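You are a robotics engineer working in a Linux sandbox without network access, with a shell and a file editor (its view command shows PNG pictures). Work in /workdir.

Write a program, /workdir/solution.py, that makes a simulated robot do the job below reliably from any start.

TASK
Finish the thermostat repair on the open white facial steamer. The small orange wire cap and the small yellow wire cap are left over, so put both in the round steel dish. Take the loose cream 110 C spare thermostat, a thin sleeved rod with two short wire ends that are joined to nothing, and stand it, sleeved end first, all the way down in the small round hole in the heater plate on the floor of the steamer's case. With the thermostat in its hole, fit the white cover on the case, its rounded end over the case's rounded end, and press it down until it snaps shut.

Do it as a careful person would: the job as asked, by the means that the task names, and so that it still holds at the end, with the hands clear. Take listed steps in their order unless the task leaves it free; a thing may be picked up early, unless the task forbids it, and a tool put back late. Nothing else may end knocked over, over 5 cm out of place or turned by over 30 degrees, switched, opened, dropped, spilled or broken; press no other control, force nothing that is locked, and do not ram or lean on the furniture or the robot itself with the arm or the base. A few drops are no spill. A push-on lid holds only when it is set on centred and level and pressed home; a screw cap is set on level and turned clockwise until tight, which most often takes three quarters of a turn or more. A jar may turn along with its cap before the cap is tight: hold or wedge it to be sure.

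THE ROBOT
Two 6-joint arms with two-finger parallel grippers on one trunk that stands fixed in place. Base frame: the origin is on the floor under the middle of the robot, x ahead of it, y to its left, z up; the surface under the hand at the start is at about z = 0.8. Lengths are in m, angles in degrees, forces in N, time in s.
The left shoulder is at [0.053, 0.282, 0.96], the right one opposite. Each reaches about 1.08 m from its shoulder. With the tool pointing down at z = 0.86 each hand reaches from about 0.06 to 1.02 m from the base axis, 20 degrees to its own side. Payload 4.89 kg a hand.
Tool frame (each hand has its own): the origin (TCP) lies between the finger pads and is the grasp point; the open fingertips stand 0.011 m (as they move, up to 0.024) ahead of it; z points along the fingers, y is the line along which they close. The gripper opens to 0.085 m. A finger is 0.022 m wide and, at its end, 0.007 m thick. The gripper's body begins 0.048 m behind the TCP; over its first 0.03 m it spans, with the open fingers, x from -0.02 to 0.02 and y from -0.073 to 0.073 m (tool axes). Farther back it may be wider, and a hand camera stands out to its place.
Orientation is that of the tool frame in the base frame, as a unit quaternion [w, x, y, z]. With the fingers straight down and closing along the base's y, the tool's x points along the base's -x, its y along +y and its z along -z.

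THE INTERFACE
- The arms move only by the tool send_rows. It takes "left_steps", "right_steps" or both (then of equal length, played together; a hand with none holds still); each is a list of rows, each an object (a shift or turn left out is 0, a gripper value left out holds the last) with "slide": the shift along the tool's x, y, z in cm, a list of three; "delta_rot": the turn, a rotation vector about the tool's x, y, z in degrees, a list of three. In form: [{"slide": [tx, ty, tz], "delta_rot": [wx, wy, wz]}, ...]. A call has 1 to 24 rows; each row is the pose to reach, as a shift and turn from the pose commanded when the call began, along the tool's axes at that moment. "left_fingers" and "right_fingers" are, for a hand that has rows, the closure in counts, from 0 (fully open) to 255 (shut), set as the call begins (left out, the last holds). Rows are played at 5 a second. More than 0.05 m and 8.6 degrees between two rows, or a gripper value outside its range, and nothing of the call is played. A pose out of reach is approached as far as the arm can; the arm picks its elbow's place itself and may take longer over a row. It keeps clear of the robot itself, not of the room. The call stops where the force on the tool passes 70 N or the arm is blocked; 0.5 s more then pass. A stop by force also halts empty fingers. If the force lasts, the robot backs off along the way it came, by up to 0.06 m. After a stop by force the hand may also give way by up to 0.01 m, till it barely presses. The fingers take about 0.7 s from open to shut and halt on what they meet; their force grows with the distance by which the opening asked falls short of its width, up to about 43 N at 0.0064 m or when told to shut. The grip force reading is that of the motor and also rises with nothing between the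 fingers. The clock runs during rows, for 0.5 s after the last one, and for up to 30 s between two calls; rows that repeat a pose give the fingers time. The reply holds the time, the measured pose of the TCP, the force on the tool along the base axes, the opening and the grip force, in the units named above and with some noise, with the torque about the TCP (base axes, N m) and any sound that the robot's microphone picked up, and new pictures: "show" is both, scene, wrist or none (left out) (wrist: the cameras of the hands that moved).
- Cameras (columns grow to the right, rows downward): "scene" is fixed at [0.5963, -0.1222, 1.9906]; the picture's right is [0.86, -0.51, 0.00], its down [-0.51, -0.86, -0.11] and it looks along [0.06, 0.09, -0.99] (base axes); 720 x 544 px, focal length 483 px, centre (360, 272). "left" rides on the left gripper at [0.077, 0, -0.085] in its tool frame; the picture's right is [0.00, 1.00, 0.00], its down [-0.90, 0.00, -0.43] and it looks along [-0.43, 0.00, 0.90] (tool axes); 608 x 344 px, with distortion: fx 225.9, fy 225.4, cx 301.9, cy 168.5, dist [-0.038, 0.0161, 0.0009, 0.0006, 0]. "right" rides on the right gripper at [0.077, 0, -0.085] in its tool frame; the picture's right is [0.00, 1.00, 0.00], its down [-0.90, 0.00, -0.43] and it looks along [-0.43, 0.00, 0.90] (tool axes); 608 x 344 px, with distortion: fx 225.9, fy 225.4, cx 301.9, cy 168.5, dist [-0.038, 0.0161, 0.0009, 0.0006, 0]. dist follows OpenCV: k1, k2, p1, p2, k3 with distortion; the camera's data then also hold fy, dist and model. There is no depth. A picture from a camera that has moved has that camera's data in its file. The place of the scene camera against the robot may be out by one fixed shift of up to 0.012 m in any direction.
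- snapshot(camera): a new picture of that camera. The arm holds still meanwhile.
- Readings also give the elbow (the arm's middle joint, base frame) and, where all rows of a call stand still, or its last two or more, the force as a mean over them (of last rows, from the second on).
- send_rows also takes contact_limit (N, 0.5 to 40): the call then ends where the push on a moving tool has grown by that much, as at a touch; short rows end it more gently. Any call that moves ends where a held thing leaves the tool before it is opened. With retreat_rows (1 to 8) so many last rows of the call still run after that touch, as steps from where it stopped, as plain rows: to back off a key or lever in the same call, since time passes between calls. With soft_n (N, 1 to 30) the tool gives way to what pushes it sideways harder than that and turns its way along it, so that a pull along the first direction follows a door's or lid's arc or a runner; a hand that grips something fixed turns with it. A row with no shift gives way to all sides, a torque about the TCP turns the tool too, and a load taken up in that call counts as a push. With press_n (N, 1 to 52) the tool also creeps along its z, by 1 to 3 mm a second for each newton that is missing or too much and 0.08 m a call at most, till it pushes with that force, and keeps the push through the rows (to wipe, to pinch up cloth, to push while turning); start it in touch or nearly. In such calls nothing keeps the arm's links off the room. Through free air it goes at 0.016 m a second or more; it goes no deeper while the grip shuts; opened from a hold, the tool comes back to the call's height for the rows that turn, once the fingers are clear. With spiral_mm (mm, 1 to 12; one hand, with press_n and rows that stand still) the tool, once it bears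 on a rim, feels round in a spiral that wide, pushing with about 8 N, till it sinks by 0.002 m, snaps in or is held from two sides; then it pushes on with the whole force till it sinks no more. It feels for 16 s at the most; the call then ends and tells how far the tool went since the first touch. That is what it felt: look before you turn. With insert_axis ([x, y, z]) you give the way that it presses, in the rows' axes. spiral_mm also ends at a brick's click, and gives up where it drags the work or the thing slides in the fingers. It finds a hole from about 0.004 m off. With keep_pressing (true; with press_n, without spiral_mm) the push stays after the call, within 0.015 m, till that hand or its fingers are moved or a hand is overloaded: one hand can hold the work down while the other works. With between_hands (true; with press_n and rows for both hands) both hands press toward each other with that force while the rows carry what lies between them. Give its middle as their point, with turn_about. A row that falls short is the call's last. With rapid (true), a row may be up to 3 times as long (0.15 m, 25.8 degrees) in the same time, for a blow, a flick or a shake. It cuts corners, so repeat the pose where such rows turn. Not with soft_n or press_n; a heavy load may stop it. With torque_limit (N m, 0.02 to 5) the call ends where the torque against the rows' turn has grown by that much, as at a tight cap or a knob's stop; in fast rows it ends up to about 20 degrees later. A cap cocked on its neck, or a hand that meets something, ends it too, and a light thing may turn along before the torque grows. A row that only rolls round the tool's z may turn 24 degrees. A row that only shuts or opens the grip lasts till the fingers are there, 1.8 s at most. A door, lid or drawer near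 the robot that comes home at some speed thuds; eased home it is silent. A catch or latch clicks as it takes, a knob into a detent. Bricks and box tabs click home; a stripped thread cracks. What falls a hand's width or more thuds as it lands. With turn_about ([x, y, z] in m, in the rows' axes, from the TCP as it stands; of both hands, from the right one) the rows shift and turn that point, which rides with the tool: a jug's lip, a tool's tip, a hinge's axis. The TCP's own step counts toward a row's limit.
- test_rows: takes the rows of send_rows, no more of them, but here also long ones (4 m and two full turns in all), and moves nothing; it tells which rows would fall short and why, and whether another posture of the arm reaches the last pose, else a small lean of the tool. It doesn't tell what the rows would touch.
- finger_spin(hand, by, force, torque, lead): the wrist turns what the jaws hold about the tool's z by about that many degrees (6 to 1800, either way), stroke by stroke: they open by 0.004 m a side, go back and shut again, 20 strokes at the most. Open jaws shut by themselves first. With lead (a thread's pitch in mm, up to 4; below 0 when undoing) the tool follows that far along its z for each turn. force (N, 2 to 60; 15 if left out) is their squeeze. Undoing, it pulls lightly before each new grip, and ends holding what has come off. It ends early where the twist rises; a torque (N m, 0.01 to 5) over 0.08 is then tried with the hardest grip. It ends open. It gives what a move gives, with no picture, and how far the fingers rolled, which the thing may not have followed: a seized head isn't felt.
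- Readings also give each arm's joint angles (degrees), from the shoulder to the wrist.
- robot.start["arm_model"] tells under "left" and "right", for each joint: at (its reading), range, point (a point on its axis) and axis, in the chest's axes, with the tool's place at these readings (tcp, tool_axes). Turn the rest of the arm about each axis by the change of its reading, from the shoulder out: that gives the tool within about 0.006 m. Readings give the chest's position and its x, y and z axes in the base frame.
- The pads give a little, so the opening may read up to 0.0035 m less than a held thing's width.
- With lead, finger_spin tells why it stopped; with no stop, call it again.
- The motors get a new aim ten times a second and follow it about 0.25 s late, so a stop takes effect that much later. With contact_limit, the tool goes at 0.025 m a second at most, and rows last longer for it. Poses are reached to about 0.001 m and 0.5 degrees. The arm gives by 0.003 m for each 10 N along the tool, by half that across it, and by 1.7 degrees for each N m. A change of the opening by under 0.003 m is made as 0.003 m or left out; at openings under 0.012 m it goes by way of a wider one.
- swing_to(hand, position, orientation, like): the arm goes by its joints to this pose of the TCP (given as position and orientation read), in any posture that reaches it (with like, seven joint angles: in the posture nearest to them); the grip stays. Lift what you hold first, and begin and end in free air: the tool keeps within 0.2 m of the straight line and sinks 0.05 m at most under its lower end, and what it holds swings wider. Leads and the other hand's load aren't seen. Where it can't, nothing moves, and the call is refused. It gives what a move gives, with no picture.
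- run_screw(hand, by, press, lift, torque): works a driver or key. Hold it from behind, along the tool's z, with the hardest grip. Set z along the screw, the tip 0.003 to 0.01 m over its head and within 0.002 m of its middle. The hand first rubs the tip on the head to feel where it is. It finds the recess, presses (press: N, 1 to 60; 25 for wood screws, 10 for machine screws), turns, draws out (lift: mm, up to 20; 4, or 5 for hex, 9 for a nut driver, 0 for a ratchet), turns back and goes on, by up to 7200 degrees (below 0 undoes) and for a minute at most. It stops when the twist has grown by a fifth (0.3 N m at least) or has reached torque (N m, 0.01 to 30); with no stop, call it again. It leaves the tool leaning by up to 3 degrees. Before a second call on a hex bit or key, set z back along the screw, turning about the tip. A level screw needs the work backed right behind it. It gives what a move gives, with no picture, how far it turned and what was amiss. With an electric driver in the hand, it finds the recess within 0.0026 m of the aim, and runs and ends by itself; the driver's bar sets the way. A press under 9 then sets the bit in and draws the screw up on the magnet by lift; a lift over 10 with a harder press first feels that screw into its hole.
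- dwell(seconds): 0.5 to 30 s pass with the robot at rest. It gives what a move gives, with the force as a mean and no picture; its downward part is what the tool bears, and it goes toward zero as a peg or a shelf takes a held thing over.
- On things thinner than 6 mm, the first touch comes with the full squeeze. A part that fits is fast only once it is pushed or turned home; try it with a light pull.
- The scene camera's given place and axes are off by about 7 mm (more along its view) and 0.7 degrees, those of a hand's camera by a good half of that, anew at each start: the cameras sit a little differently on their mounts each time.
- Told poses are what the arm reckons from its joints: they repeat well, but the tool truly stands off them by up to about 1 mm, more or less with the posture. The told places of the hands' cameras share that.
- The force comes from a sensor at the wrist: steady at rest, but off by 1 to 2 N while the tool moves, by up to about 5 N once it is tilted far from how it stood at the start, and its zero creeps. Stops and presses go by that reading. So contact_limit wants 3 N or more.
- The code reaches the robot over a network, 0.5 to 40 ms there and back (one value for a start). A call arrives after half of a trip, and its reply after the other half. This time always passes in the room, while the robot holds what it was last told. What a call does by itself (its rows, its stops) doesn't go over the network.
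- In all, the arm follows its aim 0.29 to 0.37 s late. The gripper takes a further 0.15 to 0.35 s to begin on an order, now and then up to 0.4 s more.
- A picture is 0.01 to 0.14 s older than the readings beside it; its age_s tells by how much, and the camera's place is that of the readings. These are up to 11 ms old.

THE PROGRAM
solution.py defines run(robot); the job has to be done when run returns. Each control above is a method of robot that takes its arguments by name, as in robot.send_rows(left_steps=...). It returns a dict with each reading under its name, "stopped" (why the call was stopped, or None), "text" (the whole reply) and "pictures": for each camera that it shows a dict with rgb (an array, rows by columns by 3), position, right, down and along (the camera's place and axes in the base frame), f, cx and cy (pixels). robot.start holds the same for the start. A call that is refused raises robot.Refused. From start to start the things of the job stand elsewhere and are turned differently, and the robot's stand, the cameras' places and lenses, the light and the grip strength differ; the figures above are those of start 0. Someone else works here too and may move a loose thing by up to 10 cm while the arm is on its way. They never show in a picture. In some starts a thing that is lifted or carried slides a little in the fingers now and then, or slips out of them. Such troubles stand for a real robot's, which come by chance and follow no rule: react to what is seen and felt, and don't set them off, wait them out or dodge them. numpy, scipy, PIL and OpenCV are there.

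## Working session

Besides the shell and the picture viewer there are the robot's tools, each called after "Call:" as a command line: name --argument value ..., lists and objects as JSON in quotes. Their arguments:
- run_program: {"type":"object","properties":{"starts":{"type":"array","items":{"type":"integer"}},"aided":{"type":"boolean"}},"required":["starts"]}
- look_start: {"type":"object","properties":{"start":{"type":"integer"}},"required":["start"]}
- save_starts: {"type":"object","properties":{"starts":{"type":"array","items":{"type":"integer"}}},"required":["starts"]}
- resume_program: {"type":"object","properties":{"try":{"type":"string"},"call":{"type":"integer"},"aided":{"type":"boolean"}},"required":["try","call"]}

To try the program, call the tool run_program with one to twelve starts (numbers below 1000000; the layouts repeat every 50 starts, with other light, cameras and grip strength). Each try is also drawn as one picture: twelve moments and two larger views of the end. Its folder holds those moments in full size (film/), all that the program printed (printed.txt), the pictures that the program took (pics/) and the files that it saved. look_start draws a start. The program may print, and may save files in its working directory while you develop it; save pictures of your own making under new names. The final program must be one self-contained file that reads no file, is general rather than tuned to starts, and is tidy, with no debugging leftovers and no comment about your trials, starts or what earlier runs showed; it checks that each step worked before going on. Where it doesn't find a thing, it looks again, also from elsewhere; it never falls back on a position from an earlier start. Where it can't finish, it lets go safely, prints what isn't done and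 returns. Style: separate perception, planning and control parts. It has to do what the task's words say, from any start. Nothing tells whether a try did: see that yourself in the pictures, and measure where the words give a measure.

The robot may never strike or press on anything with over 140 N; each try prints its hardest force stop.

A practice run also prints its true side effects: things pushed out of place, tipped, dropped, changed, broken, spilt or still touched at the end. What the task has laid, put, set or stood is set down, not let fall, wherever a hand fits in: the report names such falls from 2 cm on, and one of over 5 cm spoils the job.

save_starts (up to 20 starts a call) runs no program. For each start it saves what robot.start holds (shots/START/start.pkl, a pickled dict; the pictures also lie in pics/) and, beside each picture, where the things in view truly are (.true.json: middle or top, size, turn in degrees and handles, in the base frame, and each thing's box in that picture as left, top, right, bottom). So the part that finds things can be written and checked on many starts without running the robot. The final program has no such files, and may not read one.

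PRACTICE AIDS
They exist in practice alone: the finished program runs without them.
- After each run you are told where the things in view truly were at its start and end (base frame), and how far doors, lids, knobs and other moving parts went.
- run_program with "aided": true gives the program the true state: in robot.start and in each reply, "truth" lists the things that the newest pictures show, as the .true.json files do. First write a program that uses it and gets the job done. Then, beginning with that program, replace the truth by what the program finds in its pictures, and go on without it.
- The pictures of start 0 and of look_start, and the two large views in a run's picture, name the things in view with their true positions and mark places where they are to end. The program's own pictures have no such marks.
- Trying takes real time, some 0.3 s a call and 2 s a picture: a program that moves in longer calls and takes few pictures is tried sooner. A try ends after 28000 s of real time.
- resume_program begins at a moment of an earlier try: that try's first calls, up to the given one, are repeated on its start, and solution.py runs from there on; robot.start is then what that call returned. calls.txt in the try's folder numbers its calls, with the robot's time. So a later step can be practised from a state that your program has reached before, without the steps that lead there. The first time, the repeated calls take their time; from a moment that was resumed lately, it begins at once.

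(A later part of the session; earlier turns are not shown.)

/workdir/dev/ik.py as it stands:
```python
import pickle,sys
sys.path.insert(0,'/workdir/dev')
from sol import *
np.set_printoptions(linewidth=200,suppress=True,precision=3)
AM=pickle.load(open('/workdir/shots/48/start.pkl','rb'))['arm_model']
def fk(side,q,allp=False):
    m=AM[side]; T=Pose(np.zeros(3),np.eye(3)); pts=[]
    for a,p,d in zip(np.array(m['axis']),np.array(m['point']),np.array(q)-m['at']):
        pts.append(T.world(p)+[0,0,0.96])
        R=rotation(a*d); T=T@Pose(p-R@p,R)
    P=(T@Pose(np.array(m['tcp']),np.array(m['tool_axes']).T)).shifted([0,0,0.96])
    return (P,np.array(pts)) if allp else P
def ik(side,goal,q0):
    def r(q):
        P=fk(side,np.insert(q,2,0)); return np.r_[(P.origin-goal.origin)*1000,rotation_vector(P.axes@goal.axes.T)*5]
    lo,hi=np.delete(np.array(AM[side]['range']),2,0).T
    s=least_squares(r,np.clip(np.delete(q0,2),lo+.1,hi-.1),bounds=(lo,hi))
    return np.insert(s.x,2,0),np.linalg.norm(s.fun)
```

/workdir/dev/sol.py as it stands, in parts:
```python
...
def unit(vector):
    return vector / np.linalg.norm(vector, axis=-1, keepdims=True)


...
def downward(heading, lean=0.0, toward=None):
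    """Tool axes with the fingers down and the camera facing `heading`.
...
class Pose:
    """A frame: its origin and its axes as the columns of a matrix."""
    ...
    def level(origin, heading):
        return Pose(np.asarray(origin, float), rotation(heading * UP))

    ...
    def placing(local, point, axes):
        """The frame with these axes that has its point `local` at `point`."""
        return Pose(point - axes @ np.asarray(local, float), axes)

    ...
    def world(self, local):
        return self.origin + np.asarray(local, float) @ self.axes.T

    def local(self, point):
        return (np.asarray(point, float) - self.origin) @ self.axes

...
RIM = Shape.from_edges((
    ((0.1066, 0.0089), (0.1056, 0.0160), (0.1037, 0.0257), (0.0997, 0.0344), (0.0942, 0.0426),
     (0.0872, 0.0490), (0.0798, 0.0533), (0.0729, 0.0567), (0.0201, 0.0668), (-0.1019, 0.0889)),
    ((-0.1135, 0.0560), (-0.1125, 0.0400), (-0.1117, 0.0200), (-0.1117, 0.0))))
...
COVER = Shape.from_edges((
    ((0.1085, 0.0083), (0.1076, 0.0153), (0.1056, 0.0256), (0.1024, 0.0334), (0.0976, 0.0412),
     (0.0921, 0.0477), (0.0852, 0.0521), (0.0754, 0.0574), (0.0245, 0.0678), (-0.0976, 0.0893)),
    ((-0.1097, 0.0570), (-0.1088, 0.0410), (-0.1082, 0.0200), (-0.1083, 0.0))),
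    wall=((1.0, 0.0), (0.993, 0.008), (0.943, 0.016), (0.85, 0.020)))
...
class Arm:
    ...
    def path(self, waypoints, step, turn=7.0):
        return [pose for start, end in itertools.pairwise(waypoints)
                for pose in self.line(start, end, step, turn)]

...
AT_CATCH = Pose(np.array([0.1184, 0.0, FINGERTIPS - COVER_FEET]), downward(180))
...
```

```bash
cd /workdir && cat >> dev/ik.py <<'EOF'
from matplotlib.path import Path as _P
EOF
python3 -c "import matplotlib" 2>/dev/null || sed -i '$d' dev/ik.py
cat >> dev/ik.py <<'EOF'
def capsules(side,q):
    P,p=fk(side,q,True); n=unit(p[5]-p[4]); W=P.world([0,0,-0.242]); a=unit(W-p[5])
    return {'fore':(p[3],p[4],.04),'w1':(p[4]-.03*n,p[4]+.12*n,.04),'w2':(p[5]-.015*a,p[5]+.11*a,.04),'w3':(P.world([0,0,-.262]),P.world([0,0,-.1]),.04)}
def steamer_gap(case,side,q):
    out={}
    for k,(a,b,r) in capsules(side,q).items():
        pts=case.local(a+np.linspace(0,1,30)[:,None]*(b-a))
        d=np.linalg.norm(pts[:,None,:2]-RIM.points[None,:,:2],axis=2).min(1)
        inside=np.all(np.sum((pts[:,None]*[1,1,0]-RIM.points)*RIM.normals,axis=2)<0.004,axis=1)
        out[k]=round(1000*(np.hypot(np.where(inside,0,d),np.maximum(pts[:,2],0)).min()-r))
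    return out
EOF
python3 - <<'EOF'
import sys; sys.path.insert(0,'/workdir/dev')
from ik import *
q0=[15.5, 57.2, 0.0, 58.5, 125.1, 62.1, 109.9]
for case in ([0.645,0.0934],[0.645,-0.0066],[0.645,-0.0566],[0.695,-0.0066],[0.695,-0.0566]):
  for lean in (20,25,30,35,40,45):
    for (dx,dy,h) in ((0.179,-0.247,93.5),):
        nose=Pose.placing([0.011,0,0.022],[0.105,0,0.003],downward(0,-lean))
        out=[]
        for ex,ey,z in ((0,0.01,0.809),(0,0,0.809),(-0.002,0.03,0.975)):
            st=Pose.level([case[0]+dx+ex,case[1]+dy+ey,z],h)
            q,e=ik('left',st@nose,q0); out.append(f"{q[3]:5.1f}/{e:4.1f}")
            if z<0.81 and ey==0: g=steamer_gap(Pose.level([*case,0.945],90),'left',q)
        print(case,lean,(dx,dy,h),*out,g)
EOF
```

```text
[0.645, 0.0934] 20 (0.179, -0.247, 93.5)  54.2/ 0.0  52.9/ 0.0  45.0/ 0.0 {'fore': 77, 'w1': 59, 'w2': 57, 'w3': 41}
[0.645, 0.0934] 25 (0.179, -0.247, 93.5)  57.5/ 0.0  56.3/ 0.0  49.5/ 0.0 {'fore': 71, 'w1': 47, 'w2': 44, 'w3': 42}
[0.645, 0.0934] 30 (0.179, -0.247, 93.5)  60.4/ 0.0  59.3/ 0.0  53.5/ 0.0 {'fore': 66, 'w1': 33, 'w2': 30, 'w3': 43}
[0.645, 0.0934] 35 (0.179, -0.247, 93.5)  62.9/ 0.0  61.9/ 0.0  57.1/ 0.0 {'fore': 65, 'w1': 18, 'w2': 15, 'w3': 44}
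[0.645, 0.0934] 40 (0.179, -0.247, 93.5)  65.0/ 0.0  64.0/ 0.0  60.3/ 0.0 {'fore': 66, 'w1': 2, 'w2': -2, 'w3': 45}
[0.645, 0.0934] 45 (0.179, -0.247, 93.5)  66.8/ 0.0  65.8/ 0.0  63.2/ 0.0 {'fore': 70, 'w1': -15, 'w2': -21, 'w3': 46}
[0.645, -0.0066] 20 (0.179, -0.247, 93.5)  36.8/ 0.0  34.3/ 0.0  24.6/ 0.0 {'fore': 79, 'w1': 56, 'w2': 53, 'w3': 41}
[0.645, -0.0066] 25 (0.179, -0.247, 93.5)  42.0/ 0.0  39.9/ 0.0  32.8/ 0.0 {'fore': 76, 'w1': 43, 'w2': 39, 'w3': 42}
[0.645, -0.0066] 30 (0.179, -0.247, 93.5)  46.3/ 0.0  44.5/ 0.0  39.2/ 0.0 {'fore': 74, 'w1': 28, 'w2': 24, 'w3': 43}
[0.645, -0.0066] 35 (0.179, -0.247, 93.5)  49.9/ 0.0  48.2/ 0.0  44.4/ 0.0 {'fore': 74, 'w1': 13, 'w2': 7, 'w3': 44}
[0.645, -0.0066] 40 (0.179, -0.247, 93.5)  52.8/ 0.0  51.2/ 0.0  48.8/ 0.0 {'fore': 77, 'w1': -4, 'w2': -12, 'w3': 45}
[0.645, -0.0066] 45 (0.179, -0.247, 93.5)  55.0/ 0.0  53.6/ 0.0  52.6/ 0.0 {'fore': 83, 'w1': -16, 'w2': -31, 'w3': 46}
[0.645, -0.0566] 20 (0.179, -0.247, 93.5)  21.5/ 0.0  16.6/ 0.0   2.0/ 4.8 {'fore': 74, 'w1': 54, 'w2': 51, 'w3': 41}
[0.645, -0.0566] 25 (0.179, -0.247, 93.5)  29.8/ 0.0  26.6/ 0.0  16.9/ 0.0 {'fore': 76, 'w1': 41, 'w2': 37, 'w3': 42}
[0.645, -0.0566] 30 (0.179, -0.247, 93.5)  35.8/ 0.0  33.2/ 0.0  27.5/ 0.0 {'fore': 77, 'w1': 27, 'w2': 21, 'w3': 43}
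[0.645, -0.0566] 35 (0.179, -0.247, 93.5)  40.5/ 0.0  38.2/ 0.0  34.8/ 0.0 {'fore': 79, 'w1': 11, 'w2': 3, 'w3': 44}
[0.645, -0.0566] 40 (0.179, -0.247, 93.5)  44.1/ 0.0  42.0/ 0.0  40.4/ 0.0 {'fore': 83, 'w1': -5, 'w2': -16, 'w3': 45}
[0.645, -0.0566] 45 (0.179, -0.247, 93.5)  46.8/ 0.0  44.9/ 0.0  44.9/ 0.0 {'fore': 89, 'w1': -13, 'w2': -28, 'w3': 46}
[0.695, -0.0066] 20 (0.179, -0.247, 93.5)   2.0/ 1.4   2.0/ 5.2   2.0/17.3 {'fore': 59, 'w1': 54, 'w2': 51, 'w3': 37}
[0.695, -0.0066] 25 (0.179, -0.247, 93.5)  18.3/ 0.0  13.2/ 0.0   2.0/ 7.1 {'fore': 65, 'w1': 43, 'w2': 40, 'w3': 42}
[0.695, -0.0066] 30 (0.179, -0.247, 93.5)  26.3/ 0.0  23.2/ 0.0  11.2/ 0.0 {'fore': 67, 'w1': 29, 'w2': 25, 'w3': 43}
[0.695, -0.0066] 35 (0.179, -0.247, 93.5)  31.8/ 0.0  29.3/ 0.0  23.2/ 0.0 {'fore': 69, 'w1': 13, 'w2': 8, 'w3': 44}
[0.695, -0.0066] 40 (0.179, -0.247, 93.5)  36.0/ 0.0  33.8/ 0.0  30.4/ 0.0 {'fore': 73, 'w1': -3, 'w2': -11, 'w3': 45}
[0.695, -0.0066] 45 (0.179, -0.247, 93.5)  39.1/ 0.0  37.1/ 0.0  35.8/ 0.0 {'fore': 79, 'w1': -16, 'w2': -30, 'w3': 46}
[0.695, -0.0566] 20 (0.179, -0.247, 93.5)   2.0/21.5   2.0/25.8   2.0/35.4 {'fore': 59, 'w1': 44, 'w2': 41, 'w3': 23}
[0.695, -0.0566] 25 (0.179, -0.247, 93.5)   2.0/11.9   2.0/16.1   2.0/24.7 {'fore': 61, 'w1': 34, 'w2': 31, 'w3': 30}
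[0.695, -0.0566] 30 (0.179, -0.247, 93.5)   2.0/ 2.8   2.0/ 7.0   2.0/14.3 {'fore': 64, 'w1': 23, 'w2': 19, 'w3': 38}
[0.695, -0.0566] 35 (0.179, -0.247, 93.5)  14.9/ 0.0   7.6/ 0.0   2.0/ 4.3 {'fore': 70, 'w1': 11, 'w2': 4, 'w3': 44}
[0.695, -0.0566] 40 (0.179, -0.247, 93.5)  22.7/ 0.0  18.7/ 0.0  14.8/ 0.0 {'fore': 77, 'w1': -5, 'w2': -15, 'w3': 45}
[0.695, -0.0566] 45 (0.179, -0.247, 93.5)  27.4/ 0.0  24.2/ 0.0  24.1/ 0.0 {'fore': 85, 'w1': -14, 'w2': -29, 'w3': 46}
```

```bash
cd /workdir && python3 - <<'EOF'
import sys; sys.path.insert(0,'/workdir/dev')
from ik import *
q0=[15.5, 57.2, 0.0, 58.5, 125.1, 62.1, 109.9]
def clear(st,lean):
    nose=st@Pose.placing([0.011,0,0.022],[0.105,0,0.003],downward(0,-lean))
    case=Pose.level([0,0,0.945],90)
    rim=case.world(RIM.points)
    def g(P,w):
        pts=P.world([[x,y,z] for x in(-.02,.02) for y in(-w,w) for z in np.arange(-.08,-.045,.005)])
        return np.linalg.norm(pts[:,None,:2]-rim[None,:,:2],axis=2).min()
    c=st.world(COVER.points)
    def box(c,b): return np.linalg.norm(np.maximum(np.maximum(np.array(b[0])-c[:,:2],c[:,:2]-b[1]),0),axis=1).min()
    return g(nose,.071),g(st@AT_CATCH,.069),box(c,((.261,-.225),(.28,-.2))),box(c,((.28,-.263),(.38,-.163)))
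for case in ([0.645,0.0934],[0.695,-0.0566],):
  for lean in (25,30,33):
    for (dx,dy,h) in ((0.172,-0.195,92),(0.174,-0.19,92),(0.174,-0.19,94)):
        nose=Pose.placing([0.011,0,0.022],[0.105,0,0.003],downward(0,-lean))
        out=[]
        for ex,ey,z in ((0,0.01,0.96),(0,0.01,0.814),(0,0,0.814),(-0.002,0.03,0.975)):
            st=Pose.level([case[0]+dx+ex,case[1]+dy+ey,z],h)
            q,e=ik('left',st@nose,q0); out.append(f"{q[3]:5.1f}/{e:4.1f}")
            if z<0.82 and ey==0: g=steamer_gap(Pose.level([*case,0.945],90),'left',q)
        print(case,lean,(dx,dy,h),*out,g,np.array(clear(Pose.level([dx,dy,0.814],h),lean)).round(3)*1000)
EOF
```

```text
[0.645, 0.0934] 25 (0.172, -0.195, 92)  54.3/ 0.0  63.3/ 0.0  62.4/ 0.0  55.3/ 0.0 {'fore': 96, 'w1': 56, 'w2': 54, 'w3': 49} [13. 11. 10. 21.]
[0.645, 0.0934] 25 (0.174, -0.19, 92)  54.2/ 0.0  63.3/ 0.0  62.3/ 0.0  55.2/ 0.0 {'fore': 99, 'w1': 57, 'w2': 54, 'w3': 52} [16. 14.  7. 18.]
[0.645, 0.0934] 25 (0.174, -0.19, 94)  56.4/ 0.0  65.2/ 0.0  64.3/ 0.0  57.4/ 0.0 {'fore': 95, 'w1': 54, 'w2': 52, 'w3': 46} [11. 10.  5. 14.]
[0.645, 0.0934] 30 (0.172, -0.195, 92)  57.6/ 0.0  65.7/ 0.0  64.8/ 0.0  58.5/ 0.0 {'fore': 97, 'w1': 44, 'w2': 41, 'w3': 50} [14. 11. 10. 21.]
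[0.645, 0.0934] 30 (0.174, -0.19, 92)  57.5/ 0.0  65.6/ 0.0  64.7/ 0.0  58.4/ 0.0 {'fore': 101, 'w1': 44, 'w2': 41, 'w3': 53} [17. 14.  7. 18.]
[0.645, 0.0934] 30 (0.174, -0.19, 94)  59.8/ 0.0  67.7/ 0.0  66.8/ 0.0  60.7/ 0.0 {'fore': 97, 'w1': 41, 'w2': 39, 'w3': 47} [12. 10.  5. 14.]
[0.645, 0.0934] 33 (0.172, -0.195, 92)  59.4/ 0.0  66.9/ 0.0  66.1/ 0.0  60.3/ 0.0 {'fore': 99, 'w1': 36, 'w2': 33, 'w3': 51} [14. 11. 10. 21.]
[0.645, 0.0934] 33 (0.174, -0.19, 92)  59.3/ 0.0  66.9/ 0.0  66.0/ 0.0  60.1/ 0.0 {'fore': 103, 'w1': 37, 'w2': 33, 'w3': 54} [17. 14.  7. 18.]
[0.645, 0.0934] 33 (0.174, -0.19, 94)  61.7/ 0.0  69.0/ 0.0  68.1/ 0.0  62.5/ 0.0 {'fore': 99, 'w1': 33, 'w2': 30, 'w3': 48} [12. 10.  5. 14.]
[0.695, -0.0566] 25 (0.172, -0.195, 92)   2.0/10.7  19.7/ 0.0  15.2/ 0.0   2.0/ 5.7 {'fore': 102, 'w1': 51, 'w2': 46, 'w3': 49} [13. 11. 10. 21.]
[0.695, -0.0566] 25 (0.174, -0.19, 92)   2.0/10.3  20.3/ 0.0  15.9/ 0.0   2.0/ 5.4 {'fore': 106, 'w1': 52, 'w2': 47, 'w3': 52} [16. 14.  7. 18.]
[0.695, -0.0566] 25 (0.174, -0.19, 94)   2.0/ 5.3  25.0/ 0.0  21.6/ 0.0   2.0/ 0.3 {'fore': 104, 'w1': 49, 'w2': 45, 'w3': 46} [11. 10.  5. 14.]
[0.695, -0.0566] 30 (0.172, -0.195, 92)   2.0/ 1.1  27.2/ 0.0  24.1/ 0.0  13.0/ 0.0 {'fore': 108, 'w1': 38, 'w2': 32, 'w3': 50} [14. 11. 10. 21.]
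[0.695, -0.0566] 30 (0.174, -0.19, 92)   2.0/ 0.7  27.5/ 0.0  24.6/ 0.0  13.5/ 0.0 {'fore': 112, 'w1': 39, 'w2': 33, 'w3': 53} [17. 14.  7. 18.]
[0.695, -0.0566] 30 (0.174, -0.19, 94)  14.5/ 0.0  31.5/ 0.0  28.9/ 0.0  20.6/ 0.0 {'fore': 108, 'w1': 36, 'w2': 30, 'w3': 47} [12. 10.  5. 14.]
[0.695, -0.0566] 33 (0.172, -0.195, 92)  14.1/ 0.0  30.5/ 0.0  27.9/ 0.0  20.3/ 0.0 {'fore': 111, 'w1': 31, 'w2': 23, 'w3': 51} [14. 11. 10. 21.]
[0.695, -0.0566] 33 (0.174, -0.19, 92)  14.6/ 0.0  30.8/ 0.0  28.2/ 0.0  20.5/ 0.0 {'fore': 115, 'w1': 33, 'w2': 25, 'w3': 54} [17. 14.  7. 18.]
[0.695, -0.0566] 33 (0.174, -0.19, 94)  21.5/ 0.0  34.6/ 0.0  32.3/ 0.0  26.0/ 0.0 {'fore': 112, 'w1': 28, 'w2': 21, 'w3': 48} [12. 10.  5. 14.]
```

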